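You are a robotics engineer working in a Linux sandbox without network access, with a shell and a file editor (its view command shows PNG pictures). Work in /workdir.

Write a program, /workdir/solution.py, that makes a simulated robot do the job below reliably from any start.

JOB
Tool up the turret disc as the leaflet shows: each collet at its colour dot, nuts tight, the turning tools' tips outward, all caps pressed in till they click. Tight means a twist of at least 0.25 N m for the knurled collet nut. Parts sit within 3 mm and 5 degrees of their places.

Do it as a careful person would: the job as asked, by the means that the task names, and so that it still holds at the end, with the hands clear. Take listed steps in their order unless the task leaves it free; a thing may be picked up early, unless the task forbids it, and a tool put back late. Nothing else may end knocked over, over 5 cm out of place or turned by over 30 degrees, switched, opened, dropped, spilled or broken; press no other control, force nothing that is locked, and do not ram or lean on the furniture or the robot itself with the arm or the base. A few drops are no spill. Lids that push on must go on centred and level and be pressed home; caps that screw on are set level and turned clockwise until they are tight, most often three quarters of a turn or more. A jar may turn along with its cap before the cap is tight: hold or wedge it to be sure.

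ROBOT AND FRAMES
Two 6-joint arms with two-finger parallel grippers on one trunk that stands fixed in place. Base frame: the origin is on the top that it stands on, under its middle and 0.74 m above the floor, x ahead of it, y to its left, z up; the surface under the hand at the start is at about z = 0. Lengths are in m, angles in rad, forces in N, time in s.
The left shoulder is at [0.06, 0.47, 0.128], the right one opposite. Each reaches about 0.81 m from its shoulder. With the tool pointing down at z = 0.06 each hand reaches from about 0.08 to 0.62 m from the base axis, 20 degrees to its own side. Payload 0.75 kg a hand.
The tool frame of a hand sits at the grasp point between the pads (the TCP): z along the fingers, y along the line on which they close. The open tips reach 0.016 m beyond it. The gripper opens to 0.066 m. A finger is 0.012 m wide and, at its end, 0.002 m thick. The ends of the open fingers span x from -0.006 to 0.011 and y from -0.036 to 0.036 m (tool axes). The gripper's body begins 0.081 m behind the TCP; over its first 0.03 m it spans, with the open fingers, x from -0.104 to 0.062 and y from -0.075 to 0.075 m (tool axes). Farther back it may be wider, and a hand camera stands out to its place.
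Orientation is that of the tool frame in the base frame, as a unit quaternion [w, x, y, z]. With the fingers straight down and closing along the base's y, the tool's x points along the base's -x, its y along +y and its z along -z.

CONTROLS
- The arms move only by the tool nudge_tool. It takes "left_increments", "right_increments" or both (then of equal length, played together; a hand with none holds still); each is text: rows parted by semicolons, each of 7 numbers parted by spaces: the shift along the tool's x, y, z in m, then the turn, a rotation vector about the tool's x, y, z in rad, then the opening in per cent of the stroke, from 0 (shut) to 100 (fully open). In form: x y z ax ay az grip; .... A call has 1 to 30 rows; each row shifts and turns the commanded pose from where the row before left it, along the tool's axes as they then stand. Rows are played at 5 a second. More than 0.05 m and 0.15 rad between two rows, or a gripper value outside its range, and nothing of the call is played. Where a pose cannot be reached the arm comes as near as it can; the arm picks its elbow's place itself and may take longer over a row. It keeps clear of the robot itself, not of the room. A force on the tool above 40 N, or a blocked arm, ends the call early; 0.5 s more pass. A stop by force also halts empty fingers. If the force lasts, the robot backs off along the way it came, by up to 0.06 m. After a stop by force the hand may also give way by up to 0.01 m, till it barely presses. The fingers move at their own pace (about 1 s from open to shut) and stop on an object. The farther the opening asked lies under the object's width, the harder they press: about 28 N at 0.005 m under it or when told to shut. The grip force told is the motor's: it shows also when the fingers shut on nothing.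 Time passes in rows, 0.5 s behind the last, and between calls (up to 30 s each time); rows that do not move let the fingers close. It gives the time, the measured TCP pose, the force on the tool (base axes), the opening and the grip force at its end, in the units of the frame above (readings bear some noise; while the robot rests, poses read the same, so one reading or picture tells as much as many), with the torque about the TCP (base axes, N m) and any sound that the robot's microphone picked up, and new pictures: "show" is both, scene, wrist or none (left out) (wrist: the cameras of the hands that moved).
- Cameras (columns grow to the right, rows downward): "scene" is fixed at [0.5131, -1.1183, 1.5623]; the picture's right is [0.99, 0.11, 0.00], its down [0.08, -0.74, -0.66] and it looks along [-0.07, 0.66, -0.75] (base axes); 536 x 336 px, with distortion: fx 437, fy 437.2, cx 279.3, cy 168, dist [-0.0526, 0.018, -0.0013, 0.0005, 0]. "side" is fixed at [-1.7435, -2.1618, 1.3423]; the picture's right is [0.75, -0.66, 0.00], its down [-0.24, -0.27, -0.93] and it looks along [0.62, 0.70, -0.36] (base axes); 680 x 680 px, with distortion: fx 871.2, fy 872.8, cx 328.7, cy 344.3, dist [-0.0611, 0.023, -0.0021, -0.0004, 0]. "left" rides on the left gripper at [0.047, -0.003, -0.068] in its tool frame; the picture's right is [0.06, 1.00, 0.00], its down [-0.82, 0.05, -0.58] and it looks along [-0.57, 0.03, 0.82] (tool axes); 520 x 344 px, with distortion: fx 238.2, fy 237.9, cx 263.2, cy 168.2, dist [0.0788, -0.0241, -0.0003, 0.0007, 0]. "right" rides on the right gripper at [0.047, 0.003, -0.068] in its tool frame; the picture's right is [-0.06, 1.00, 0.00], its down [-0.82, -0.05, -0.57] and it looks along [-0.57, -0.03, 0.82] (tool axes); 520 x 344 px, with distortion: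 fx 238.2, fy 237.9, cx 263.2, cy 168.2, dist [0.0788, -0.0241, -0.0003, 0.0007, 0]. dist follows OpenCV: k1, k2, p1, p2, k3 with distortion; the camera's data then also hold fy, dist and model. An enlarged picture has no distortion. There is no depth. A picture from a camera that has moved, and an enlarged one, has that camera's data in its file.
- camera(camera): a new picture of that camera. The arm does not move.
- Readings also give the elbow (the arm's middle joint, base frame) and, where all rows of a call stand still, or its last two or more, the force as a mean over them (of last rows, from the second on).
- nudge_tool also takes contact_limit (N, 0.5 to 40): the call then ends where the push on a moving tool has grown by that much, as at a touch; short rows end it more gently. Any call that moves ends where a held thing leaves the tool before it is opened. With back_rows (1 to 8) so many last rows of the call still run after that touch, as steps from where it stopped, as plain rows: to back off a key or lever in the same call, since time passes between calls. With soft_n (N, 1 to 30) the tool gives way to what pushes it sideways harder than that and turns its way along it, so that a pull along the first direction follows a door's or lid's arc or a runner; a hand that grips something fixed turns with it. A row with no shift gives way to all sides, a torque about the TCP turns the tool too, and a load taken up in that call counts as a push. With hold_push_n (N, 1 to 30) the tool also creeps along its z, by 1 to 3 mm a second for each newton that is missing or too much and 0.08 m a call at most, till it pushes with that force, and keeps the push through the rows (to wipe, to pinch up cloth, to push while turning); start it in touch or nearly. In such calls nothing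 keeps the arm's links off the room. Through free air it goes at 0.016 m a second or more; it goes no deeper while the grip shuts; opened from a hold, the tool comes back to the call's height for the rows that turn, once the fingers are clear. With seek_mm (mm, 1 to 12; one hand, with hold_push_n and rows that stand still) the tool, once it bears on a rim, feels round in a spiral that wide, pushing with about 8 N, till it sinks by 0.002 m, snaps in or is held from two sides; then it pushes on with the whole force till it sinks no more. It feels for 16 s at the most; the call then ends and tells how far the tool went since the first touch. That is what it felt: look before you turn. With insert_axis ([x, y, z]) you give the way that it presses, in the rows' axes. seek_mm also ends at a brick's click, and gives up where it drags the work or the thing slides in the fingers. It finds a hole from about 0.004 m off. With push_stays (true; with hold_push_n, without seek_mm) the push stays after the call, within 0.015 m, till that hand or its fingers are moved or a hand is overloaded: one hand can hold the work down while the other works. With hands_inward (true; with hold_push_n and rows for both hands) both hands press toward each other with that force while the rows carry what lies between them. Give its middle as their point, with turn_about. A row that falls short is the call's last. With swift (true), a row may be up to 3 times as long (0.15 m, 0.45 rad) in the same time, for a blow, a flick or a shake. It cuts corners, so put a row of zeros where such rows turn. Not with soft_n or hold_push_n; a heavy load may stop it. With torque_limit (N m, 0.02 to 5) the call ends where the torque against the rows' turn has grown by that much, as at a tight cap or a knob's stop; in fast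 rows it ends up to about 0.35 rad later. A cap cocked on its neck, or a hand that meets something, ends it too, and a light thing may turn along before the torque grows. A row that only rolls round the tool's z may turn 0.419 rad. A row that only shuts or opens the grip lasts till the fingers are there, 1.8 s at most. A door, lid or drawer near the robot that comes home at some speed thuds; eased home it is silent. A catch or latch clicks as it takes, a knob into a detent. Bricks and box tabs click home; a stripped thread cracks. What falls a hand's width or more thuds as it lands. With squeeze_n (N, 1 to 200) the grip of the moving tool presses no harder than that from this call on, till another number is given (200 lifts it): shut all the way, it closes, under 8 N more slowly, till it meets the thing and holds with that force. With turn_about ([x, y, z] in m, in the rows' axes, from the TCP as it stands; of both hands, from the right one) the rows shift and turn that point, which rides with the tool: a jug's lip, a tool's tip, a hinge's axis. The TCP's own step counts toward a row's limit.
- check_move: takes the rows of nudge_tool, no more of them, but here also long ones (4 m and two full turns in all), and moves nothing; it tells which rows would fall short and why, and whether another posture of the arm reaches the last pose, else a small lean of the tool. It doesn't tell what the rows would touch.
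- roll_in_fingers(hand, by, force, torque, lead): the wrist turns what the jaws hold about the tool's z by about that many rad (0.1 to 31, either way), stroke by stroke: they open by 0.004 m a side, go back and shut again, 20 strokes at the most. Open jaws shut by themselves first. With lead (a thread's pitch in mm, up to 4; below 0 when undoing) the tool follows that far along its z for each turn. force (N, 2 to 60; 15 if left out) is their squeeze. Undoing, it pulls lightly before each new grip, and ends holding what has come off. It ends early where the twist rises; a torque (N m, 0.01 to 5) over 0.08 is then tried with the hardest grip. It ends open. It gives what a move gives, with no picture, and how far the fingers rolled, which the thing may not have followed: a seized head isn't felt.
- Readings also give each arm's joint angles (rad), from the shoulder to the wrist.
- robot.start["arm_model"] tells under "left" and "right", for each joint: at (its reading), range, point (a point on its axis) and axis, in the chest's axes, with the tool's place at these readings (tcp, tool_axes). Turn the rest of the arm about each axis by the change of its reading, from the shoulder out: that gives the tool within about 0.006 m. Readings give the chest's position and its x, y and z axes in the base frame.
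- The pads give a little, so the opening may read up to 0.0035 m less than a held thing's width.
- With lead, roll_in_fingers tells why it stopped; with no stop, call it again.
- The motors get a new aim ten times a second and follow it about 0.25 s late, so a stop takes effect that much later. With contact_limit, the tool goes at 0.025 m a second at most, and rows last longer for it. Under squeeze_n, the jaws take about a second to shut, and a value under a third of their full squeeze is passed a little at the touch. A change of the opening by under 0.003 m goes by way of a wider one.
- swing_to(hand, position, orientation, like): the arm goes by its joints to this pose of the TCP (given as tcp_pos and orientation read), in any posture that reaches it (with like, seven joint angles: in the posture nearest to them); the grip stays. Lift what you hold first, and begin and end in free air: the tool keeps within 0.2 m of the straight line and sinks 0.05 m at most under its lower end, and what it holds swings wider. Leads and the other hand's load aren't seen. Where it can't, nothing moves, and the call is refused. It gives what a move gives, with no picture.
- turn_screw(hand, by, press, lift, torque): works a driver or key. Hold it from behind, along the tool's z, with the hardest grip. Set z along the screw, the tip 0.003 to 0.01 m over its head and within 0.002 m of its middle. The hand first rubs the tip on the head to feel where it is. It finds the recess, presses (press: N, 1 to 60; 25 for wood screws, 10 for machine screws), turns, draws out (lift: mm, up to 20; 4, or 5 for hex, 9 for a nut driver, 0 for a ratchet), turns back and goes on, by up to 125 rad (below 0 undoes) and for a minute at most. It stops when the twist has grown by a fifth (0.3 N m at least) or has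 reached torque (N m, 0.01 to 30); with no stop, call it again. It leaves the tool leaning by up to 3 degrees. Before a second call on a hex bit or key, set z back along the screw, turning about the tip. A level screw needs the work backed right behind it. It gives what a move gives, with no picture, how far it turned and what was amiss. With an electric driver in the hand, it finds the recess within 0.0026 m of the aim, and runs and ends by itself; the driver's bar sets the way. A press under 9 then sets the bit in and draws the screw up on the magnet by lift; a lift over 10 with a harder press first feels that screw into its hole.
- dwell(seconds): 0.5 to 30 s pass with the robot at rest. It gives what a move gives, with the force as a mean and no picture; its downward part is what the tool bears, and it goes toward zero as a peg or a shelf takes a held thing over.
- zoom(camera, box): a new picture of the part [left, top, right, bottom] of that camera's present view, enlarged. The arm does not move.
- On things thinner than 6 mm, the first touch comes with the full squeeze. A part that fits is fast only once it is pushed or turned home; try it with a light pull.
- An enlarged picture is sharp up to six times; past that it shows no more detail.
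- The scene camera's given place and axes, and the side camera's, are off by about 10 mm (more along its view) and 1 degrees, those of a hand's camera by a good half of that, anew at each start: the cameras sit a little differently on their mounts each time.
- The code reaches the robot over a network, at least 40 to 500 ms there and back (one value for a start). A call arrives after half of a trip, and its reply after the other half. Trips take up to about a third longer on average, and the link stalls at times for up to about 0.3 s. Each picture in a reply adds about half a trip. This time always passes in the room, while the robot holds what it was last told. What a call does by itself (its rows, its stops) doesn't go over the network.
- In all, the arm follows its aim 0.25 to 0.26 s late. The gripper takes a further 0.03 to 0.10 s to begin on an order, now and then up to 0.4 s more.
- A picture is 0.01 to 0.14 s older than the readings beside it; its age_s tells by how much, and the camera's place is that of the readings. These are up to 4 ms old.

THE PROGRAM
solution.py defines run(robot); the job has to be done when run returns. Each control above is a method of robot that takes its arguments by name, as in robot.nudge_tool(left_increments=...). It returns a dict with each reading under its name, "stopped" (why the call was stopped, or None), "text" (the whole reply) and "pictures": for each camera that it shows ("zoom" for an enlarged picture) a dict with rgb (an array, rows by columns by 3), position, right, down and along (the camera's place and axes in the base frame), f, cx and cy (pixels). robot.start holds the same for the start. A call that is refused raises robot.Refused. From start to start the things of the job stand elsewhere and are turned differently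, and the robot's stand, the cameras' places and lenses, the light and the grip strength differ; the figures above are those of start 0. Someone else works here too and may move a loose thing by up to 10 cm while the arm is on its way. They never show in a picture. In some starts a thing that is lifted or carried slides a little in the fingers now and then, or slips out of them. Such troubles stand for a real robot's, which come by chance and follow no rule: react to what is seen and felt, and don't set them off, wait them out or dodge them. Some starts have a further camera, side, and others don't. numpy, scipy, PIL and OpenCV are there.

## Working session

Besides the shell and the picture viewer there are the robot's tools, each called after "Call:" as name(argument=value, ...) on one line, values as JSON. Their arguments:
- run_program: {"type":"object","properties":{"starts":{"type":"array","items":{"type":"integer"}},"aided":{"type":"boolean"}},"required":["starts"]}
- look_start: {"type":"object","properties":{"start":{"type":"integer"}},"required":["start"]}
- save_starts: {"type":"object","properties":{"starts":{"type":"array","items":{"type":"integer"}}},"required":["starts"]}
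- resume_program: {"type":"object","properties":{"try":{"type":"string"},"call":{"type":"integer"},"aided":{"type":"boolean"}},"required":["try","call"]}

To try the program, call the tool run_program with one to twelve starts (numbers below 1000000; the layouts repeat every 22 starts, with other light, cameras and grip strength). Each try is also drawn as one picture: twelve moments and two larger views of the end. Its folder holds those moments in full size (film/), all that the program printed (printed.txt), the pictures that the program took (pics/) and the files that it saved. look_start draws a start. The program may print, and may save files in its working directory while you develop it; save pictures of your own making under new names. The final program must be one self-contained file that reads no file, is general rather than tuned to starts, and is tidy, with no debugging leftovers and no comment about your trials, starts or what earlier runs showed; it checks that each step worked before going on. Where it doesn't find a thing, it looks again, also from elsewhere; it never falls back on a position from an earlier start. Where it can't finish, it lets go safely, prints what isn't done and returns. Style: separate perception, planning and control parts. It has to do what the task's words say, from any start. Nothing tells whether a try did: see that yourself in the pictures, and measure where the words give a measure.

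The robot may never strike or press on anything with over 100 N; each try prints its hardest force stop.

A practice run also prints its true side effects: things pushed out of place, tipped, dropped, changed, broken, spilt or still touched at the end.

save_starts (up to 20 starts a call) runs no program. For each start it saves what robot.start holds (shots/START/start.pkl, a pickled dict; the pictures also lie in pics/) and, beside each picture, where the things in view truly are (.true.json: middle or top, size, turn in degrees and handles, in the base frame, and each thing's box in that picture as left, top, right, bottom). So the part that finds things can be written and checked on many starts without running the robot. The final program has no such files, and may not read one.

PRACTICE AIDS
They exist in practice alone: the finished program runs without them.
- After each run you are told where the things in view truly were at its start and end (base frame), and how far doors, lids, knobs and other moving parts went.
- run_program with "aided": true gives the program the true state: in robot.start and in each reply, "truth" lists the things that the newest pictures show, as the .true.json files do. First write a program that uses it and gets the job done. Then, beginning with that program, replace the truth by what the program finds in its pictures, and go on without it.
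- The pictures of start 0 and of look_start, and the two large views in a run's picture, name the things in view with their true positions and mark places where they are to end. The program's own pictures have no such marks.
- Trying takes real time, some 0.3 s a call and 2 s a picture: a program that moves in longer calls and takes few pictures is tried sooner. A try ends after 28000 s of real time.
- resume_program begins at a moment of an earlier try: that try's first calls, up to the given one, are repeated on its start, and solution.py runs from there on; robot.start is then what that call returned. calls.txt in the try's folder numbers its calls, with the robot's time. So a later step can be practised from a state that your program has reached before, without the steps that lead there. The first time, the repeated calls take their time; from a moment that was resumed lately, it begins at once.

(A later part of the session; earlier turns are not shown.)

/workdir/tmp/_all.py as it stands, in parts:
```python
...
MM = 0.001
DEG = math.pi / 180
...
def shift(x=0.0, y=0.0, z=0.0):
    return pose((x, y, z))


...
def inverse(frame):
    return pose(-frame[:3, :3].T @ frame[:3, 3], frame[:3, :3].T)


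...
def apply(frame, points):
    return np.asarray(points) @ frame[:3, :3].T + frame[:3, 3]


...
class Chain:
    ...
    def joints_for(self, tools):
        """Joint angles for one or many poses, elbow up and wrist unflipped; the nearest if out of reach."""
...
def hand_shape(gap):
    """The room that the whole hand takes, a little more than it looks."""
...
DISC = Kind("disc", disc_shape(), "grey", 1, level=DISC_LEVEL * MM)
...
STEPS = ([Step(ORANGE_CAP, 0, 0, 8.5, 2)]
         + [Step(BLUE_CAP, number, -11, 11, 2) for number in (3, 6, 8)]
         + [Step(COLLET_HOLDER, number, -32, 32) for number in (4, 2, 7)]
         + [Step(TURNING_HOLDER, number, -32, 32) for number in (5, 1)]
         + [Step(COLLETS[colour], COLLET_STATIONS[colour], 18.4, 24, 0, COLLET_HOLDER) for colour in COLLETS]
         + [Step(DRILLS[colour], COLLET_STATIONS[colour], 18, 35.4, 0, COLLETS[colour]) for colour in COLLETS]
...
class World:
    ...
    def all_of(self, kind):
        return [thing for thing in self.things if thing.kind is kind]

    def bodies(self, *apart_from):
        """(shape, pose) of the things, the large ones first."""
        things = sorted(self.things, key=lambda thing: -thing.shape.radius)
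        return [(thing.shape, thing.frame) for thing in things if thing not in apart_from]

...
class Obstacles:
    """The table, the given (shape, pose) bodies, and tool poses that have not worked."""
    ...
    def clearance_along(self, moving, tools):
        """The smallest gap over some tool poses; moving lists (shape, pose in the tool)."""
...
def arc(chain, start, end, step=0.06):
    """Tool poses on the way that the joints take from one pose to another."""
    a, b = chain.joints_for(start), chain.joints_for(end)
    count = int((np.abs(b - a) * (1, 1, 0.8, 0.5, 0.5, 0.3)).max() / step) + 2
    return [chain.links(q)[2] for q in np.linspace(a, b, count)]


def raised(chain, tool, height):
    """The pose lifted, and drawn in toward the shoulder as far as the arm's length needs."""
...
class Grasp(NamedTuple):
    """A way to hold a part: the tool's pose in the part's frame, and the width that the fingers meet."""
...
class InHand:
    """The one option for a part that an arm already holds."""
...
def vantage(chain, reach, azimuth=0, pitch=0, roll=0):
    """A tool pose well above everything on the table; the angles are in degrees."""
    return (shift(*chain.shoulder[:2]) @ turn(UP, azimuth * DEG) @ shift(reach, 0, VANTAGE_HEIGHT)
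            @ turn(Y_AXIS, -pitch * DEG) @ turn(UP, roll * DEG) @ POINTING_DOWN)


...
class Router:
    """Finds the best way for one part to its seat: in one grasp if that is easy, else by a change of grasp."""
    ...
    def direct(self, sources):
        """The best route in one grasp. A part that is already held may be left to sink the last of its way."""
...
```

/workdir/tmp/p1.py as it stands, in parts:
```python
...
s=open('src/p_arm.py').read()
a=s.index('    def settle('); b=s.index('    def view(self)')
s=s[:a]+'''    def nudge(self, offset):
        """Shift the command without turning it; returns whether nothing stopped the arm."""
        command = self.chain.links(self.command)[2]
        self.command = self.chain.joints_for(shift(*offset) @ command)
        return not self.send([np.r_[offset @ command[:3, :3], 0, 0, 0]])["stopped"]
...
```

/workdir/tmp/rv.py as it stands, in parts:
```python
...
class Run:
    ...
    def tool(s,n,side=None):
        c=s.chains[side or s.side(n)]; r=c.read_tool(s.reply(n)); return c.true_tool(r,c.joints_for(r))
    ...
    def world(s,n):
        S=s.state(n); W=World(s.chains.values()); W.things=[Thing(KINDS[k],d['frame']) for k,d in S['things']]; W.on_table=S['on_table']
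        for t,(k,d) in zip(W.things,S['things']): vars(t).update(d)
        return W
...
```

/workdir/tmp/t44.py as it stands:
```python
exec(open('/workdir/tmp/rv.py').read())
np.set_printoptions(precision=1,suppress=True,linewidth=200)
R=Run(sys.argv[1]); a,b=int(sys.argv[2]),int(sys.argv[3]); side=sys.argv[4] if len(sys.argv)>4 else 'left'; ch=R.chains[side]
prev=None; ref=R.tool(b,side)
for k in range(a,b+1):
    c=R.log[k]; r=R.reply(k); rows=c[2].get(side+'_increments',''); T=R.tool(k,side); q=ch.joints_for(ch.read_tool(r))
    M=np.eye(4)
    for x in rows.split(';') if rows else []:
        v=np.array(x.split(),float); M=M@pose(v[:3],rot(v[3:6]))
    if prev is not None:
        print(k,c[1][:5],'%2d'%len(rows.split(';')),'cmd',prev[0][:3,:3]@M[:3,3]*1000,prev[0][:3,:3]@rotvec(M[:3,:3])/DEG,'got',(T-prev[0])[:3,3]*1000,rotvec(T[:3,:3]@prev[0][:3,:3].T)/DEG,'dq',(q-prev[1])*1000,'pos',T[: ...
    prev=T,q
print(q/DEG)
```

```bash
cd /workdir && cat runs/031_start134/dev.txt | cut -c1-220 | head -150
```

```text
[107] missing [] 217.7
[107] pick orange cap [442.6 336.2  47.3] up 1.0 l p0 h12 w52 c0.0 o66
[110]  pre 0.73 [-0.2 -0.1 -0.4]
[115]  grabbed gap 50.7 [ 0.6 -0.1  1.  -0.4  0.7 -0.1]
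[120] insert the orange cap in the middle l p0 h11 w52 c0.1 o66
[122]  held 0.61/151 [ 1.1  0.  -0.1] [ 0.2 -0.   0. ]
[123]  seat disc 0.55/261 [-0.3  0.   0.3]
[128]  lower True (0.3, 0) 0.5,0.3,9 -0.1,0.2,8 -0.1,-0.0,5 0.5,0.2,3 0.5,0.2,1
[129]     snap 
[135] pick blue cap [277.8 577.7  11.6] up 1.0 l p0 h14 w32 c0.0 o48
[137]  pre 0.85 [ 1.4  0.6 -0.4]
[142]  grabbed gap 30.3 [ 0.6 -0.3  1.6  0.7  0.4  0.2]
[146] insert the blue cap at station 3 l p0 h12 w32 c0.4 o48
[148]  held 0.63/84 [0.9 0.  1.5] [-0.2 -0.3 -0. ]
[149]  seat disc 0.55/124 [-1.   0.1 -0.1]
[152]  lower True (0.3, 0) -0.1,-0.5,8 -0.0,-0.4,4 -0.2,-0.4,2
[153]     snap 
[158] pick blue cap [224.9 311.3  12.2] up 1.0 l p0 h14 w32 c0.0 o48
[160]  pre 0.84 [-0.5  0.2 -0.3]
[166]  grabbed gap 30.7 [ 0.4 -0.2  1.1  0.5  0.9  0.4]
[169] insert the blue cap at station 6 l p0 h13 w32 c0.3 o48
[171]  held 0.63/84 [-0.8 -0.   1.3] [0.3 0.5 0. ]
[172]  seat disc 0.54/120 [ 1.4 -0.5 -0.6]
[178]  lower False (0.3, 0) 0.2,4.6,13 -0.3,0.4,11 0.4,-1.1,10 0.5,-1.2,10 0.6,-1.1,10(6) 0.6,-0.9,10
[182]  held 0.63/84 [ 0.3 -0.2 -0.7] [0.2 0.2 0. ]
[183]  seat disc 0.59/128 [ 1.  -0.6 -0.5]
[191]  lower True (0.3, 0) 0.7,-0.5,17 0.2,0.0,12 0.1,-0.6,12 0.1,-0.4,11 0.0,0.4,7 0.3,-0.2,2
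[193]     snap 
[199] pick blue cap [219.6 235.5  14.7] up -0.0 l p-110 h7 w18 c2.1 o34
[202]  pre 0.57 [-1.3  0.3  0.3]
[207]  grabbed gap 18.9 [-1.6  0.9  0.6  1.   0.3 -0.1]
[211] set down [425.3 750.7   7.9] up 0.5 l p-109 h9 w18 c1.4 o34
[214]  held 0.32/52 [-0.3 -0.1 -3.5] [ -0.  -25.2  -0.1]
[226] pick blue cap [420.4 761.8  13.4] up 0.5 l p9 h14 w32 c0.9 o48
[229]  pre 0.81 [-2.5  3.8 -0.4]
[235]  grabbed gap 30.3 [ 0.1  0.6  0.8 -0.2 -0.1  0.3]
[239] insert the blue cap at station 8 l p9 h13 w32 c0.4 o48
[241]  held 0.74/86 [-1.7  0.3  1.2] [ 0.1 -2.3  0. ]
[242]  seat disc 0.59/129 [0.5 0.  0. ]
[244]  lower True (0.3, 0) -0.9,0.2,6 -0.7,0.1,3
[246]     snap 
[252] pick collet holder [546.4 375.3  36.4] up 1.0 l p-9 h37 w46 c0.0 o62
[254]  pre 0.67 [ 0.3 -1.4 -0.6]
[259]  grabbed gap 45.9 [-0.5  0.2  0.   0.2 -0.   0.5]
[263] insert the collet holder at station 4 l p-10 h37 w46 c0.1 o62
[265]  held 0.58/207 [-0.3  0.5 -0.5] [ 0.5 -0.  -0.4]
[266]  seat disc 0.53/100 [-0.7 -0.2  0.4]
[279]  lower True (0.3, 0) 0.6,0.7,29 0.5,0.7,24 0.5,0.4,18 0.4,0.5,13 0.4,0.3,8 0.6,0.6,0 1.5,0.5,0 1.5,0.5,0(2) 1.9,0.4,-0 1.9,0.4,-0 2.1,0.4,-0(4) 2.1,0.5,-0(6) 2.1,0.5,-0
[285]  done 0.60/223 h0.4 [ 0.2 -1. ] tilt 0.4
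[285] pick collet holder [571.6 536.4  37.1] up 1.0 l p0 h37 w46 c0.0 o62
[287]  pre 0.61 [ 1.3 -0.  -0.8]
[293]  grabbed gap 45.9 [ 0.2  0.2  1.8 -0.   0.2 -0.4]
[298] insert the collet holder at station 2 l p0 h35 w46 c0.1 o62
[301]  held 0.43/202 [ 1.7 -0.8  0.8] [-0.5  0.4  0.3]
[302]  seat disc 0.60/114 [-0.6  1.  -0.3]
[316]  lower True (0.3, 0) -3.5,0.7,33 -2.7,1.4,32 -0.9,2.4,32 6.5,0.1,26 6.3,0.2,25 6.3,0.3,25 6.2,0.5,25 6.4,0.3,25 6.4,0.3,24 6.6,1.1,24(4) 7.2,1.2,20(8) 7.2,1.4,20 7.5,1.3,19(7) 7.4,1.4,19
[323]  done 0.20/201 h31.4 [0.2 0. ] tilt 0.4
[328]  done 0.18/497 h-0.0 [-0.2  0.3] tilt 0.7
[328] TROUBLE the collet holder is not in its seat
[369] pick collet holder [207.2 188.1  36.8] up 1.0 l p0 h38 w46 c0.0 o62
[372]  pre 0.61 [ 0.3  0.2 -0.3]
[377]  grabbed gap 45.9 [ 0.9 -1.1  1.8 -0.5  0.6  0.2]
[381] insert the collet holder at station 2 l p0 h37 w46 c0.2 o62
[382]      stopped in row 13 (left hand): the force on the tool passed its limit 
[382] TROUBLE the left arm was stopped on its way: stopped in row 13 (left hand): the force on the tool passed its limit at 41 N (the readings are from after the stop); the commanded pose is now the measured one
[404] insert the collet holder at station 2 l p0 h37 w46 c2.1 o62
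[407]  held 0.36/178 [-0.  -0.3  4.7] [  0.2 -12.9  -0.5]
[407] insert the collet holder at station 2 l p13 h42 w46 c0.8 o62
[409]  held 0.41/177 [5.3 0.2 0.5] [-0.1 24.9 -0.1]
[409] insert the collet holder at station 2 l p-11 h43 w46 c0.5 o62
[411]  held 0.56/211 [ 0.6  0.3 -0.7] [-0.3  0.5 -0.2]
[412]  seat disc 0.58/139 [-0.9  0.5  0.5]
[425]  lower True (0.3, 0) -1.3,0.6,31 0.5,0.6,30 2.9,0.1,29 5.7,0.1,28(3) 8.1,-0.7,27(4) 9.6,-1.0,26(6) 10.4,-0.9,26 14.8,-0.9,22(4) 19.4,-1.3,19(9) 19.6,-0.9,18 23.4,-1.0,14(5) 27.1,-0.9,10(6) 27.0,-0.7,8
[432]  done 0.14/240 h28.2 [-0.1  0. ] tilt 0.6
[437]  done 0.11/525 h16.6 [0.  0.1] tilt 0.3
[437] TROUBLE the collet holder is not in its seat
[476] pick collet holder [206.3  70.6  23.7] up 0.4 l p19 h40 w46 c0.8 o62
[479]  pre 0.53 [ 0.7  0.7 -0.2]
[484]  grabbed gap 45.9 [ 0.  -0.4 -0.1  0.3  0.5  0.1]
[490] insert the collet holder at station 2 l p20 h40 w46 c0.3 o62
[493]  held 0.45/152 [ 0.4 -0.4 -0.3] [-0.5  0.7  0. ]
[494]  seat disc 0.67/156 [-0.2  1.3 -0. ]
[499]  lower False (0.3, 0) 
[500]  held 0.50/162 [ 0.3 -0.2  0.1] [-0.2  0.5 -0.3]
[501]  seat disc 0.66/156 [-0.4  1.3 -0.4]
[506]  lower False (0.3, 0) 
[507]  held 0.54/145 [-0.6 -0.4 -0.1] [-0.2 -1.6 -0.5]
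[508]  seat disc 0.66/155 [-0.5  1.3 -0.3]
[513]  lower False (1.5, 0) 
[514]  held 0.54/149 [-0.1 -0.5 -0.1] [-0.1  0.  -0.4]
[515]  seat disc 0.67/156 [-0.5  1.2 -0.4]
[520]  lower False (-1.1, 0) 
[521]  held 0.55/162 [ 0.1 -0.6 -0.2] [-0.1 -0.6 -0.2]
[522]  seat disc 0.66/155 [-0.3  1.3 -0.3]
[528]  lower False (0.3, 1.3) 
[529]  held 0.46/143 [ 0.4  0.3 -0.7] [0.6 2.2 0.9]
[530]  seat disc 0.63/159 [-0.3  1.4 -0.2]
[536]  lower False (0.3, -1.3) 
[537]  held 0.43/159 [ 0.4  0.5 -0.1] [0.7 0.7 0.1]
[538]  seat disc 0.66/154 [-0.3  1.3 -0.2]
[543]  lower False (2.6, 0) 
[544]  held 0.46/158 [-0.   0.5 -0. ] [0.7 0.1 0.1]
[545]  seat disc 0.65/155 [-0.2  1.2 -0.2]
[550]  lower False (-2.3, 0) 
[550] TROUBLE the collet holder does not go in
[555] insert the collet holder at station 2 l p18 h38 w46 c2.3 o62
[558]  held 0.61/158 [-1.3 -0.3 -1.4] [-0.3 -0.2 -0. ]
[559]  seat disc 0.73/209 [ 0.4 -0.1 -0.3]
[566]  lower False (0.3, 0) 
[569]  held 0.30/126 [-0.2  0.2 -7.1] [  0.2 -26.8   0.1]
[569] insert the collet holder at station 2 l p45 h34 w46 c2.4 o62
[572]  held 0.29/137 [ 1.7 -0.4  0.2] [-0.  -0.7 -0.3]
[573]  seat disc 0.63/180 [ 0.1  1.1 -0.5]
[578]  lower False (0.3, 0) 
[579]  held 0.33/143 [ 0.2 -0.6  4.2] [-0.1  2.9  0.1]
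[580]  seat disc 0.66/179 [ 0.2  1.1 -0.5]
[586]  lower False (0.3, 0) 
[587]  held 0.77/127 [ 1.2 -0.4 -0.2] [-0.1  5.7 -0.4]
[587] insert the collet holder at station 2 l p37 h35 w46 c1.9 o62
[590]  held 0.62/141 [-0.3 -0.5 -0.6] [-0.3 -0.9 -0. ]
[591]  seat disc 0.82/88 [ 0.5 -0.2  0.6]
[597]  lower False (0.3, 0) 
[600]  held 0.32/156 [ 0.5 -0.3 -2. ] [ -0.1 -24.7  -0.3]
[600] insert the collet holder at station 2 l p63 h35 w46 c3.7 o62
[603]  held 0.24/189 [ 1.3 -0.3  0.8] [-0.1  0.1 -0.1]
[604]  seat disc 0.53/334 [ 0.4  1.1 -0.6]
[610]  lower False (0.3, 0) 
[611]  held 0.43/189 [ 1.7 -0.5 -1.5] [-0.4  0.6  0.2]
[612]  seat disc 0.53/323 [ 0.3  0.9 -0.8]
[617]  lower False (0.3, 0) 
[618]  held 0.59/187 [ 0.6 -0.7 -0.2] [-0.1  0.2  0.5]
[619]  seat disc 0.53/322 [ 0.4  1.1 -0.7]
[624]  lower False (1.5, 0) 
[625]  held 0.57/185 [ 0.1 -0.7 -0.1] [-0.  -0.2  0.5]
[626]  seat disc 0.52/327 [ 0.3  1.1 -0.6]
[632]  lower False (-1.1, 0) 
[633]  held 0.56/186 [ 0.3 -0.9  0.1] [-0.2 -0.8  0.5]
[634]  seat disc 0.51/327 [ 0.3  1.1 -0.9]
[639]  lower False (0.3, 1.3) 
[640]  held 0.54/182 [ 0.2 -1.  -0.4] [-0.2 -0.3  0.5]
[641]  seat disc 0.50/329 [ 0.3  1.1 -0.8]
[646]  lower False (0.3, -1.3) 
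[647]  held 0.56/183 [-0.  -0.7 -0.1] [-0.2 -0.9  0.8]
[648]  seat disc 0.53/313 [ 0.4  0.9 -0.8]
[653]  lower False (2.6, 0) 
[654]  held 0.58/185 [-0.3 -0.7  0.2] [-0.3 -0.1  0.8]
[655]  seat disc 0.53/321 [ 0.3  1.  -0.9]
[661]  lower False (-2.3, 0) 
[661] TROUBLE the collet holder does not go in
[661] insert the collet holder at station 2 l p64 h32 w46 c5.4 o62
```

```bash
cd /workdir && cat runs/031_start136/dev.txt | cut -c1-200 | sed -n 1,200p | grep -v " pre \| seat disc"
```

```text
[110] missing [] 256.4
[110] pick orange cap [420.  291.7  47.3] up 1.0 l p0 h12 w52 c0.0 o66
[118]  grabbed gap 50.5 [-0.6  0.3  1.3 -0.2  0.5 -0.1]
[122] insert the orange cap in the middle l p0 h11 w52 c0.1 o66
[124]  held 0.59/150 [ 1.   0.1 -0.2] [0.1 0.  0. ]
[133]     snap 
[133]  lower True (0.3, 0) 0.8,-1.1,12 0.9,-1.1,12 0.3,-0.5,11 1.2,0.6,9 1.0,0.4,5 0.9,0.5,5 0.8,0.5,5(4) 0.7,0.2,-0(4)
[140] pick blue cap [189.7 306.6  12.1] up 1.0 l p-4 h14 w32 c0.0 o48
[148]  grabbed gap 30.2 [ 0.4  0.3  1.4  0.3 -0.2 -0. ]
[151] insert the blue cap at station 3 l p-5 h12 w32 c0.4 o48
[153]  held 0.66/82 [-0.1 -0.1 -0.1] [ 0.3  0.  -0.1]
[162]  lower True (0.3, 0) 0.6,-1.5,16 0.4,-1.9,14 1.1,-1.3,14 0.4,-0.4,13 0.1,-0.5,10 0.5,0.1,7 0.3,0.2,3
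[169]     snap 
[173] pick blue cap [ 53.4 295.9  13.5] up 1.0 l p0 h14 w32 c0.0 o48
[180]  grabbed gap 30.4 [-0.3 -0.2  1.3 -0.   0.6  0. ]
[184] insert the blue cap at station 6 l p0 h13 w32 c0.3 o48
[186]  held 0.60/82 [-1.2  0.6  1.2] [0.  0.2 0. ]
[194]  lower False (0.3, 0) -1.2,2.8,12 0.3,-1.5,11 0.3,-1.8,11 0.6,-2.0,11 0.7,-2.0,11(5) 0.4,-1.7,10(9) 0.4,-1.2,10
[197]  held 0.65/82 [-0.5 -0.1 -0.7] [-0.1  0.  -0. ]
[207]  lower True (0.3, 0) -1.2,3.7,16 -1.4,4.1,16 0.3,-1.8,14 -0.4,0.6,10 0.4,0.1,8 0.1,0.1,6 0.2,0.1,3
[209]     snap 
[216] pick blue cap [202.9 504.3  12.6] up 1.0 l p4 h14 w32 c0.1 o48
[223]  grabbed gap 30.2 [-0.7 -0.3  0.8  0.   0.2  0.4]
[227] insert the blue cap at station 8 l p5 h13 w32 c0.3 o48
[229]  held 0.62/83 [0.9 0.3 2.1] [-0.1 -0.  -0. ]
[237]  lower True (0.3, 0) 0.0,-0.1,12 0.6,-0.2,10 1.1,-0.5,9 0.9,-0.4,9 0.2,-0.3,7(5) 0.2,-0.1,5(8) -0.5,-0.1,-3
[243]     snap 
[246] pick collet holder [558.7 373.3  37. ] up 1.0 l p-9 h39 w46 c0.0 o62
[256]  grabbed gap 45.8 [-0.2 -0.3 -0.2  0.3  0.4  0.4]
[260] insert the collet holder at station 4 l p-9 h39 w46 c0.1 o62
[262]  held 0.56/209 [ 0.3  0.2 -0.3] [ 0.1  0.3 -0.7]
[274]  lower True (0.3, 0) -0.5,0.5,31 0.4,0.2,29 0.4,0.2,25 0.5,0.1,23 0.6,0.0,18 0.6,0.2,12 1.0,0.1,6 1.3,0.0,2(3) 1.9,-0.1,1(5) 2.3,-0.2,0(6) 2.3,-0.3,0(3)
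[280]  done 0.58/230 h0.3 [ 0.3 -1. ] tilt 0.2
[280] pick collet holder [178.1 230.   36.5] up 1.0 l p0 h37 w46 c0.0 o62
[288]  grabbed gap 45.8 [ 1.6 -0.3  2.4  0.2 -0.   0.2]
[291] insert the collet holder at station 2 l p0 h35 w46 c0.1 o62
[293]  held 0.50/185 [ 0.6 -0.9  0.5] [-0.1  0.5  0.1]
[301]  lower False (0.3, 0) -0.3,-4.2,34 0.9,-1.1,33 1.0,-0.1,32 1.9,1.5,32 2.0,1.9,31 2.0,1.8,31(6) 1.3,0.6,30
[304]  held 0.53/179 [ 0.2 -0.5 -1.6] [-0.   0.2  0. ]
[321]  lower True (0.3, 0) -2.4,-2.3,38 0.7,1.9,34 0.5,0.5,31 0.8,0.7,29 0.5,1.0,26 0.7,1.2,24 0.8,0.7,17 0.6,1.0,9 0.7,0.7,3 0.6,0.7,1 0.8,0.9,1(5) 0.9,0.9,1(7) 1.0,1.1,1
[327]  done 0.55/232 h0.1 [-0.8  0.1] tilt 0.7
[327] pick collet holder [210.  582.6  36.5] up 1.0 l p0 h37 w46 c0.0 o62
[335]  grabbed gap 45.8 [ 0.3 -0.2  1.  -0.2  0.7  0.3]
[339] insert the collet holder at station 7 l p0 h36 w46 c0.0 o62
[342]  held 0.54/189 [ 2.4 -0.2  0.3] [-0.1  1.1  0.9]
[353]  lower False (0.3, 0) -4.3,-2.3,32 -2.2,-1.4,31 0.4,-0.8,30 4.7,1.3,27 6.6,0.9,26(2) 6.5,0.8,23(2) 7.4,0.7,22(9) 7.4,0.9,22(3) 7.2,0.8,22(8) 7.2,0.8,22(2)
[358]  held 0.55/174 [ 0.4  0.  -2.3] [-0.2  4.6 -0.4]
[374]      stopped in row 1 (left hand): the force on the tool passed its limit a
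[377]  lower True (0.3, 0) -6.0,-3.0,34 -2.7,-0.5,36 1.0,-0.1,36 1.1,0.1,36 1.8,0.5,36 2.0,0.7,36 -0.3,-0.9,33 -0.4,-0.9,33 -0.4,-0.7,32 1.2,1.1,31 0.7,1.2,31 1.5,1.1,30 2.7,0.2,21 3.0,0.5,21(2) 3.9,0
[383]  done 0.63/240 h-0.5 [0. 0.] tilt 0.1
[383] pick turning holder [477.  181.1  37. ] up 1.0 l p0 h51 w32 c0.0 o48
[391] TROUBLE the fingers shut to 46 mm on the turning holder
[414] pick turning holder [475.9 180.4  37.3] up 1.0 l p0 h51 w32 c0.1 o48
[422]  grabbed gap 31.6 [-0.3 -0.3  1.4  0.   0.1  0.1]
[427] insert the turning holder at station 5 l p0 h50 w32 c0.1 o48
[429]  held 0.51/140 [ 0.3 -0.2  0.4] [-0.1 -0.1 -0.2]
[443]  lower True (0.3, 0) -2.1,-1.5,32 0.3,0.3,28 0.2,0.1,25 0.3,0.1,23 0.3,0.1,16 0.3,-0.1,11 0.3,0.0,5 0.8,0.4,1 0.5,0.4,-0 0.6,0.5,-0 1.1,0.8,-0(3) 1.2,0.9,-0(5) 1.1,0.9,-0
[449]  done 0.60/192 h1.2 [0.1 0. ] tilt 0.5
[449] pick turning holder [420.  549.4  37. ] up 1.0 l p0 h52 w32 c0.0 o48
[456]  grabbed gap 31.6 [-1.3 -0.9  0.9  0.1  0.1 -0.4]
[460] insert the turning holder at station 1 l p0 h51 w32 c0.0 o48
[463]  held 0.56/149 [ 1.4 -0.4  0.7] [-0.4  0.3  0.3]
[475]  lower False (0.3, 0) -3.0,-2.2,32 0.4,-1.3,32 2.6,-1.1,31 5.0,-0.3,30 7.3,-0.7,30(4) 13.4,-0.5,27(6) 12.5,-0.6,25 12.8,-0.6,25(6) 12.9,-0.6,25 13.0,-0.7,25(8) 13.0,-0.7,25
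[479]  held 0.56/141 [-0.2 -0.3 -0.3] [-0.4  0.5 -0.1]
[492]      stopped in row 1 (left hand): the force on the tool passed its limit a
[495]  lower False (0.3, 0) -3.3,-0.5,33 -2.0,-1.5,33 -1.4,-1.3,33 1.0,-0.2,33 1.0,0.7,32 1.7,0.7,32 3.5,-0.0,26 3.4,-0.2,25 3.4,-0.2,24 4.9,-0.0,24 6.3,0.5,23 6.9,0.4,23 6.7,0.4,23 7.2,0.2,23(8) 7.2,
[499]  held 0.50/141 [ 1.7 -0.1 -0.7] [-0.4  4.2 -0.2]
[517]  lower True (1.5, 0) -3.3,0.7,36 -2.3,-1.5,36 1.8,-0.7,34 1.7,-0.8,34 1.0,-0.2,33 1.7,0.0,32 1.1,-0.0,31 0.8,0.1,24 0.8,-0.1,18 0.7,0.0,10 0.8,-0.1,2 0.8,-0.2,1 1.0,-0.1,1(3) 1.1,-0.0,1(6) 1.2,-
[522]  done 0.66/200 h0.7 [-0.7  0.3] tilt 0.5
[522] pick red collet [359.6 -79.   37.1] up 1.0 r p-9 h27 w25 c0.0 o41
[531]  grabbed gap 23.8 [-1.  -0.3  2.2  0.6  1.4 -0. ]
[536] insert the red collet at station 2 r p-8 h25 w25 c0.5 o41
[538]  held 0.62/126 [-0.7  0.3 -0.1] [-0.1  0.4  0. ]
[540]  seat collet holder 0.57/214 [-0.5 -0.1  0.1]
[553]  lower True (0.3, 0) -1.0,0.3,27 -0.3,0.1,27 0.6,-0.2,28 2.2,-0.2,25 0.3,0.7,22 1.5,0.4,19 0.8,0.6,15 0.6,0.6,9 0.6,0.6,3 1.1,0.2,1 1.2,0.2,1(3) 1.4,0.1,1(7) 1.4,-0.0,1(3)
[560]  done 0.72/154 h-0.0 [-0.4 -0.2] tilt 0.2
[560] pick yellow collet [ 348.1 -153.7   36.9] up 1.0 r p29 h28 w25 c0.2 o41
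[568]  grabbed gap 24.1 [-0.1 -0.4  1.1  0.1 -0.3 -0.1]
[572] insert the yellow collet at station 4 r p29 h27 w25 c1.3 o41
[574]  held 0.81/96 [-0.3 -0.4  1.5] [-0.2  0.1 -0.3]
[576]  seat collet holder 0.76/41 [ 0.8 -0.7 -0.1]
[590]  lower True (0.3, 0) -0.5,-1.2,29 -0.6,-1.1,27 0.7,0.0,26 0.7,0.2,24(3) 0.0,0.6,19 0.0,0.5,16 -0.1,-0.0,6 0.1,-0.0,-0(3) -0.2,0.1,-0(3) -0.4,0.3,-0(4) -0.6,0.4,-0(7) -0.5,0.4,-0(4)
[597]  done 0.31/158 h-0.3 [-0.  -0.4] tilt 0.6
[597] pick green collet [ 337.4 -227.9   36.9] up 1.0 r p50 h29 w25 c0.5 o41
[606]  grabbed gap 23.5 [ 0.6 -0.9  0.5  0.  -0.2 -0.2]
[609] set down [-44.9 108.7  10.7] up 0.1 r p49 h30 w25 c0.5 o41
[609] TROUBLE the right arm has no clear way
[609] set down [-44.9 -88.7  10.7] up 0.1 r p49 h30 w25 c0.7 o41
[609] TROUBLE the right arm has no clear way
[609] set down [-28.7 215.1  10.7] up 0.1 r p49 h30 w25 c0.7 o41
[612]  held 0.45/127 [ 1.  -0.9  1.9] [0. 0. 0.]
[624] pick green collet [-20.  203.4  11.9] up 0.1 l p50 h29 w25 c0.9 o41
[624] TROUBLE the right arm has no clear way
[628] pick green collet [-20.  203.4  11.9] up 0.1 l p70 h31 w25 c0.6 o41
[637]  grabbed gap 23.5 [ 0.   1.2  0.8  0.3 -0.7 -0.1]
[641] insert the green collet at station 7 l p69 h31 w25 c3.4 o41
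[646]  held 0.20/132 [ 0.2 -0.4  0.3] [-0.1  0.5 -0.4]
[648]  seat collet holder 0.46/144 [ 0.4  0.5 -0.8]
[661]  lower True (0.3, 0) -0.8,-1.4,25 -0.8,-1.4,23 -0.9,-1.0,19 -0.5,-0.4,15 -0.1,0.4,7 1.0,1.1,0 0.4,1.4,-0 -1.0,1.3,-1 -1.2,1.2,-1 -1.6,1.3,-1(2) -1.7,1.8,-1(4) -2.0,1.8,-1(5) -2.0,1.8,-1(4)
[668]  done 0.60/156 h-0.9 [0.4 0.8] tilt 0.8
[668] pick spot drill [428.  -68.3  36.2] up 1.0 r p-14 h45 w8 c0.0 o24
[677]  grabbed gap 6.4 [-0.9  0.2 -0.2 -0.1  0.5  0.2]
[682] insert the spot drill at station 2 r p-14 h45 w8 c0.1 o24
[684]  held 0.82/53 [-0.5  0.1 -0. ] [-0.2 -0.8  0.1]
[686]  seat red collet 0.68/142 [-0.3 -0.2  0.4]
[705]  lower True (0.3, 0) 1.1,-0.6,40 -0.1,-0.4,39 -0.3,0.4,36 0.2,1.9,36 0.3,1.9,36 0.6,1.1,37 0.2,-0.6,37 1.6,-0.5,37 0.2,-0.6,33 -0.0,-0.4,29 0.1,-0.4,27 -0.1,-0.4,21 0.2,-0.1,12 0.1,-0.2,6 0.5,-0
[711]  done 0.45/44 h0.2 [ 0.3 -0. ] tilt 0.1
[711] pick twist drill [ 421.  -115.4   41.1] up 1.0 r p29 h51 w10 c0.3 o26
[718]  grabbed gap 8.7 [-0.7 -0.9  2.1 -0.8  0.3 -0.9]
[723] insert the twist drill at station 4 r p30 h49 w10 c1.0 o26
[723] TROUBLE the right arm has no clear way
[723] insert the twist drill at station 4 r p30 h49 w10 c1.0 o26
[723] TROUBLE the right arm has no clear way
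[723] insert the twist drill at station 4 r p30 h49 w10 c3.0 o26
[723] TROUBLE the right arm has no clear way
[723] insert the twist drill at station 4 r p30 h49 w10 c3.0 o26
[723] TROUBLE the right arm has no clear way
[723] insert the twist drill at station 4 r p30 h49 w10 c5.0 o26
[723] TROUBLE the right arm has no clear way
[723] insert the twist drill at station 4 r p30 h49 w10 c5.0 o26
[723] TROUBLE the right arm has no clear way
[723] insert the twist drill at station 4 r p30 h49 w10 c7.0 o26
[723] TROUBLE the right arm has no clear way
[723] insert the twist drill at station 4 r p30 h49 w10 c7.0 o26
[723] TROUBLE the right arm has no clear way
[723] insert the twist drill at station 4 r p30 h49 w10 c9.0 o26
[723] TROUBLE the right arm has no clear way
```

```bash
cd /workdir && python tmp/t44.py 031_start134 298 317 left | cut -c1-220; cat tmp/dev.py | head -40
```

```text
299 nudge 30 cmd [-216.8 -397.1   47.1] [  -7.9    1.  -122.5] got [-213.6 -387.2   60.8] [  -0.7    0.1 -122.7] dq [-954.5 -347.3  362.9   24.1  -27.4 1184.6] pos [362.1 151.2 153.2] F [-6.4  6.8 -5.8] 
300 nudge 13 cmd [-73.1 -65.1 -49.4] [  0.7   2.9 -47.3] got [-67.8 -70.5 -38.7] [  0.5   1.1 -47.9] dq [-218.5   81.9    6.1    5.   -81.4  615.4] pos [294.3  80.7 114.5] F [ 0.5 -0.8 -1.4] 
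301 zoom  1 cmd [0. 0. 0.] [0. 0. 0.] got [0. 0. 0.] [0. 0. 0.] dq [0. 0. 0. 0. 0. 0.] pos [294.3  80.7 114.5] F [ 0.5 -0.8 -1.4] 
302 camer  1 cmd [0. 0. 0.] [0. 0. 0.] got [0. 0. 0.] [0. 0. 0.] dq [0. 0. 0. 0. 0. 0.] pos [294.3  80.7 114.5] F [ 0.5 -0.8 -1.4] 
303 nudge  1 cmd [-2.9 -2.3 -1.4] [-2.   0.7  0.5] got [-1.  -0.9 -2.7] [-1.1  0.6  0.6] dq [  5.1  -4.3  15.6 -18.6 -22.6  -0.5] pos [293.4  79.7 111.8] F [ 4.8 -6.1  7.4] 
304 nudge  1 cmd [-2.7 -2.7 -0.8] [0. 0. 0.] got [-0.1 -0.9 -0.2] [-0.2 -0.1  0.5] dq [-1.  -0.2  1.1 -0.6 -5.1 -9.6] pos [293.2  78.8 111.6] F [ 4.6 -4.1  7.5] 
305 nudge  1 cmd [ 0.2  0.4 -5. ] [0. 0. 0.] got [-0.8 -1.4 -0.4] [-0.6 -0.3 -0.1] dq [ -2.3  -5.    9.1  -1.9 -16.1   0.5] pos [292.4  77.4 111.2] F [ 3.1 -3.6 11.4] 
306 nudge  1 cmd [ 0.2  0.3 -5. ] [0. 0. 0.] got [-6.4 -3.6 -5.9] [-0.2  0.3 -0.7] dq [-13.4   5.1  12.1  -6.3 -16.8  -0. ] pos [286.   73.8 105.4] F [ 3.1 -2.1 -0.7] 
307 nudge  1 cmd [ 0.1  0.1 -2.5] [0. 0. 0.] got [ 0.2 -0.  -1.3] [-0.  0. -0.] dq [ 0.4  1.5  2.1 -0.1 -3.6  0.6] pos [286.2  73.8 104.1] F [ 1.  -0.7  9.4] 
308 nudge  1 cmd [ 0.   0.1 -1.2] [0. 0. 0.] got [ 0.1 -0.  -0.1] [ 0.  0. -0.] dq [ 0.2  0.3 -0.1 -0.  -0.2  0.2] pos [286.3  73.8 104. ] F [-0.2 -1.3 11.8] 
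309 nudge  1 cmd [ 0.   0.1 -1.1] [0. 0. 0.] got [ 0. -0.  0.] [-0.1 -0.2 -0. ] dq [-0.8 -1.5  2.3  1.8 -3.2 -1.1] pos [286.3  73.8 104. ] F [-0.1  0.3 13.8] 
310 nudge  1 cmd [ 0.   0.1 -1.1] [0. 0. 0.] got [-0.1  0.1 -0. ] [-0.1  0.1 -0. ] dq [ 0.9 -1.6  2.6 -2.4 -2.7  1.7] pos [286.2  73.9 103.9] F [ 1.9 -1.8 15.6] 
311 nudge  1 cmd [ 0.   0.1 -1.1] [0. 0. 0.] got [-0.  -0.  -0.1] [-0.  0. -0.] dq [ 0.   0.1  0.2 -0.  -0.3  0. ] pos [286.2  73.9 103.8] F [-1.2  0.8 16.2] 
312 nudge  1 cmd [ 0.3  0.4 -8. ] [0. 0. 0.] got [ 0.  -0.1 -0.1] [-0.6 -0.4  0.1] dq [ -0.1  -7.5  12.1   0.1 -16.9  -2.2] pos [286.2  73.8 103.8] F [-1.5  3.6 24.4] 
313 nudge  1 cmd [ 0.3  0.3 -8. ] [0. 0. 0.] got [-0.3 -0.2 -4.4] [-0.5 -0.  -0.1] dq [  0.7  -0.6  16.2  -3.7 -23.2   3. ] pos [285.9  73.5  99.4] F [-4.5  6.4 26. ] 
314 nudge  1 cmd [-2.4 -0.6  7.6] [0. 0. 0.] got [ 0.  -0.1 -0.2] [ 0.  -0.1  0. ] dq [-1.   0.3  0.2  2.1 -0.8 -1.6] pos [285.9  73.4  99.2] F [-3.9  8.  13.2] 
315 nudge  1 cmd [ 0.4  0.3 -8. ] [0. 0. 0.] got [-0.2 -0.2 -0.8] [-0.  0. -0.] dq [-0.6  1.   1.2 -0.  -2.2 -0.5] pos [285.7  73.2  98.4] F [-2.5  4.7 25.1] 
316 nudge  1 cmd [-0.5 -0.5  7. ] [0. 0. 0.] got [ 0.1 -0.  -0.1] [-0.  -0.   0.1] dq [ 0.2  0.2 -0.   0.1 -0.2 -1.7] pos [285.8  73.2  98.3] F [-2.8  6.5 12.7] 
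317 nudge  1 cmd [0. 0. 0.] [0. 0. 0.] got [-0.3  1.2 -9.4] [ 1.   0.7 -0.4] dq [ 1.4 19.   2.6 -1.7 -0.9  9. ] pos [285.5  74.4  88.9] F [0.3 0.6 3.2] 
[-59.3  22.6  85.5  -3.7  70.2  75.7]
import glob,os,sys,pickle,json,time
_src=''.join(open(f).read()+'\n\n' for f in sorted(glob.glob('/workdir/src/*.py')) if os.path.basename(f)<os.environ.get('UPTO','z'))
open('/workdir/tmp/_all.py','w').write(_src)
exec(compile(_src,'/workdir/tmp/_all.py','exec'))
np.set_printoptions(precision=3,suppress=True,linewidth=170)
def draw(view,items,scale=2,box=None):
    im=cv2.resize(view.rgb[:,:,::-1],None,fx=scale,fy=scale,interpolation=cv2.INTER_CUBIC)
    cols=[(0,0,255),(0,255,255),(255,0,255),(0,255,0)]
    for k,(shape,T) in enumerate(items):
        _,px,_,_=outline_in(view,shape,T)
        for u,v in (px+0.5)*scale-0.5: cv2.circle(im,(int(round(u)),int(round(v))),0 if scale<2 else 1,cols[k%4],-1)
    return im
def grid(ims,nc,path='/workdir/tmp/v.png'):
    h=max(i.shape[0] for i in ims); w=max(i.shape[1] for i in ims)
    ims=[np.pad(i,((0,h-i.shape[0]),(0,w-i.shape[1]),(0,0))) for i in ims]
    while len(ims)%nc: ims.append(np.zeros_like(ims[0]))
    cv2.imwrite(path,np.vstack([np.hstack(ims[i:i+nc]) for i in range(0,len(ims),nc)]))
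def loadpic(path):
    path=path.replace('.png','').replace('.json','')
    c=json.load(open(path+'.json')); c['rgb']=cv2.imread(path+'.png')[:,:,::-1].copy(); return c
from scipy.spatial import cKDTree
def refine_params(fn,par,obs,reaches,free=None,prior=None,names=None,others=None):
    """obs: list of dict(v,T); joint GN over shape parameters, each view's pose free"""
    par=np.array(par,float); free=list(range(len(par))) if free is None else free
    for reach in reaches:
        S=fn(par); Sd=[fn(par+1e-3*np.eye(len(par))[i]) for i in free]
        A=np.eye(len(free))*0.5; b=np.zeros(len(free)); keep=[]; res=[]
        for o in obs:
            v,T=o['v'],o['T']; P,N,F,w,w0=match_edges(v,S,T,reach*o.get('k',1),o.get('others',()))
            if len(P)<10: continue
            f=lambda T,P:((v.project(apply(T,P))-F)*N).sum(1)
            r=f(T,P); J=np.column_stack([(f(T@twist(e*1e-5),P)-r)/1e-5 for e in np.eye(6)])
            eye=inverse(T)[:3,3]; K=[]
            for s in Sd:
                Q=s.seen_from(eye)[0]; d,i=cKDTree(Q).query(P); K.append(np.where(d<1e-5,(f(T,Q[i])-r)/1e-3,0))
            K=np.column_stack(K); ww=w/(1+(r/(0.3*reach*o.get('k',1)))**2)**2
            H=J.T@(J*ww[:,None])+np.diag(o.get('damp',[1e3]*3+[1e1]*3)); Hi=np.linalg.inv(H); C=J.T@(K*ww[:,None]); g=J.T@(ww*r)
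            A+=K.T@(K*ww[:,None])-C.T@Hi@C; b+=K.T@(ww*r)-C.T@Hi@g; keep.append((o,Hi,C,g)); res.append(np.sqrt((ww*r*r).sum()/ww.sum()))
        dp=-np.linalg.solve(A,b); par[free]+=dp
        for o,Hi,C,g in keep: o['T']=o['T']@twist(-Hi@(g+C@dp))
```

```bash
cd /workdir && cat > tmp/t46.py <<'E'
exec(open('/workdir/tmp/rv.py').read())
R=Run('031_start136'); print([(n,s['tag']) for n,s in R.D['states'].items()][-16:])
for n in (609,624,723):
    S=R.D['states'][n]; W=R.world(n); step=STEPS[sum(t.fitted for t in W.things)]; print(n,S['tag'],step)
    tools={s:R.tool(n,s) for s in R.chains}; a=S['arms'][1]; ch=R.chains['right']
    held=None if a['held'] is None else W.things[a['held']]
    gap=S['reply']['right_finger_gap']*1000
    moving=[(hand_shape(round(gap)),np.eye(4))]+([(held.shape,a['grip'])] if held else [])
    ob=Obstacles(W.bodies(held)+[(hand_shape(round(S['reply']['left_finger_gap']*1000)),tools['left'])])
    start=tools['right']; print('start',start[:3,3],ch.joints_for(start)/DEG,ob.clearance_along(moving,[start]),'left',tools['left'][:3,3])
    if n==723:
        r=Router(W,list(R.chains.values()),step,held,W.all_of(DISC)[0].frame@step.place); g=Grasp(*a['grasp'])
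        route=r.direct([InHand(ch,held.kind,g._replace(frame=inverse(a['grip'])))]); end=shift(z=(step.entry+14)*MM)@route.end.tool
    elif n==624: end=vantage(ch,0.2)
    else: continue
    print('end',end[:3,3],ch.joints_for(end)/DEG,ob.clearance_along(moving,[end]))
    def above(tool, level):
        rise = level - min(apply(tool @ frame, shape.corners)[:, 2].min() for shape, frame in moving)
        return [raised(ch, tool, rise)] if rise > 0.01 else []
    for level in (0.095,.14,.19,.24,.29):
        st=[start]+above(start,level)+above(end,level)+[end]
        print(level,[np.round([ob.clearance_along(moving,[t])*1000 for t in arc(ch,p,q)]).astype(int) for p,q in zip(st,st[1:])])
E
python tmp/t46.py
```

```text
[(391, 'trouble'), (427, 'ins'), (449, 'turning holder 1'), (460, 'ins'), (522, 'red collet 2'), (536, 'ins'), (560, 'yellow collet 4'), (572, 'ins'), (597, 'green collet 7'), (609, 'set'), (624, 'trouble'), (641, 'ins'), (668, 'spot drill 2'), (682, 'ins'), (711, 'twist drill 4'), (723, 'trouble')]
609 set the green collet at station 7
start [ 0.33  -0.217  0.097] [ 64.26   21.17  101.051 -42.107  87.88  -48.173] 0.02466939732659546 left [0.256 0.473 0.308]
624 trouble the green collet at station 7
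start [0.011 0.149 0.073] [ 88.899  38.061  70.028  26.317  43.046 -45.719] 0.006129510481888267 left [0.256 0.473 0.308]
end [ 0.26 -0.47  0.31] [  0.    -27.719 100.651   0.    107.068   0.   ] 0.03
0.095 [array([6, 4]), array([ 4, 19, 30, 30, 30, 30, 30, 30, 30, 30, 30, 30, 30, 30, 30, 30, 30, 30, 30, 30, 30, 30, 30, 30, 30, 30, 30])]
0.14 [array([ 6,  6,  8, 11]), array([11, 24, 30, 30, 30, 30, 30, 30, 30, 30, 30, 30, 30, 30, 30, 30, 30, 30, 30, 30, 30, 30, 30, 30, 30, 30, 30])]
0.19 [array([ 6,  6,  9, 13, 15, 16]), array([16, 30, 30, 30, 30, 30, 30, 30, 30, 30, 30, 30, 30, 30, 30, 30, 30, 30, 30, 30, 30, 30, 30, 30, 30, 30, 30])]
0.24 [array([ 6,  6, 10, 13, 15, 16, 18, 18]), array([18, 30, 30, 30, 30, 30, 30, 30, 30, 30, 30, 30, 30, 30, 30, 30, 30, 30, 30, 30, 30, 30, 30, 30, 30, 30, 30])]
0.29 [array([ 6,  4, 10, 12, 13, 13, 12, 13]), array([13, 30, 30, 30, 30, 30, 30, 30, 30, 30, 30, 30, 30, 30, 30, 30, 30, 30, 30, 30, 30, 30, 30, 30, 30, 30, 30])]
723 trouble the twist drill at station 4
start [ 0.415 -0.11   0.107] [ 56.882  34.46   67.84  -30.5    84.224 -79.602] 0.01592516269701083 left [0.257 0.471 0.314]
end [0.385 0.029 0.192] [  62.039   31.539   56.312  -16.696   66.638 -145.259] 0.017000000000000015
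0.095 [array([16,  6, 26]), array([26, 30, 30, 30, 29,  8, 17])]
0.14 [array([16,  7, 24, 30, 30]), array([30, 30, 30, 30, 14, 17])]
0.19 [array([16,  6, 26, 30, 30, 30, 30]), array([30, 30, 30, 30, 30, 30]), array([30, 30, 30, 30, 17])]
0.24 [array([16,  5, 30, 30, 30, 30, 30, 30]), array([30, 30, 30, 30, 30, 30]), array([30, 30, 30, 17])]
0.29 [array([16, 13, 30, 30, 30, 30, 30, 30]), array([30, 30, 30, 30, 30, 30]), array([30, 30, 30, 30, 17])]
```

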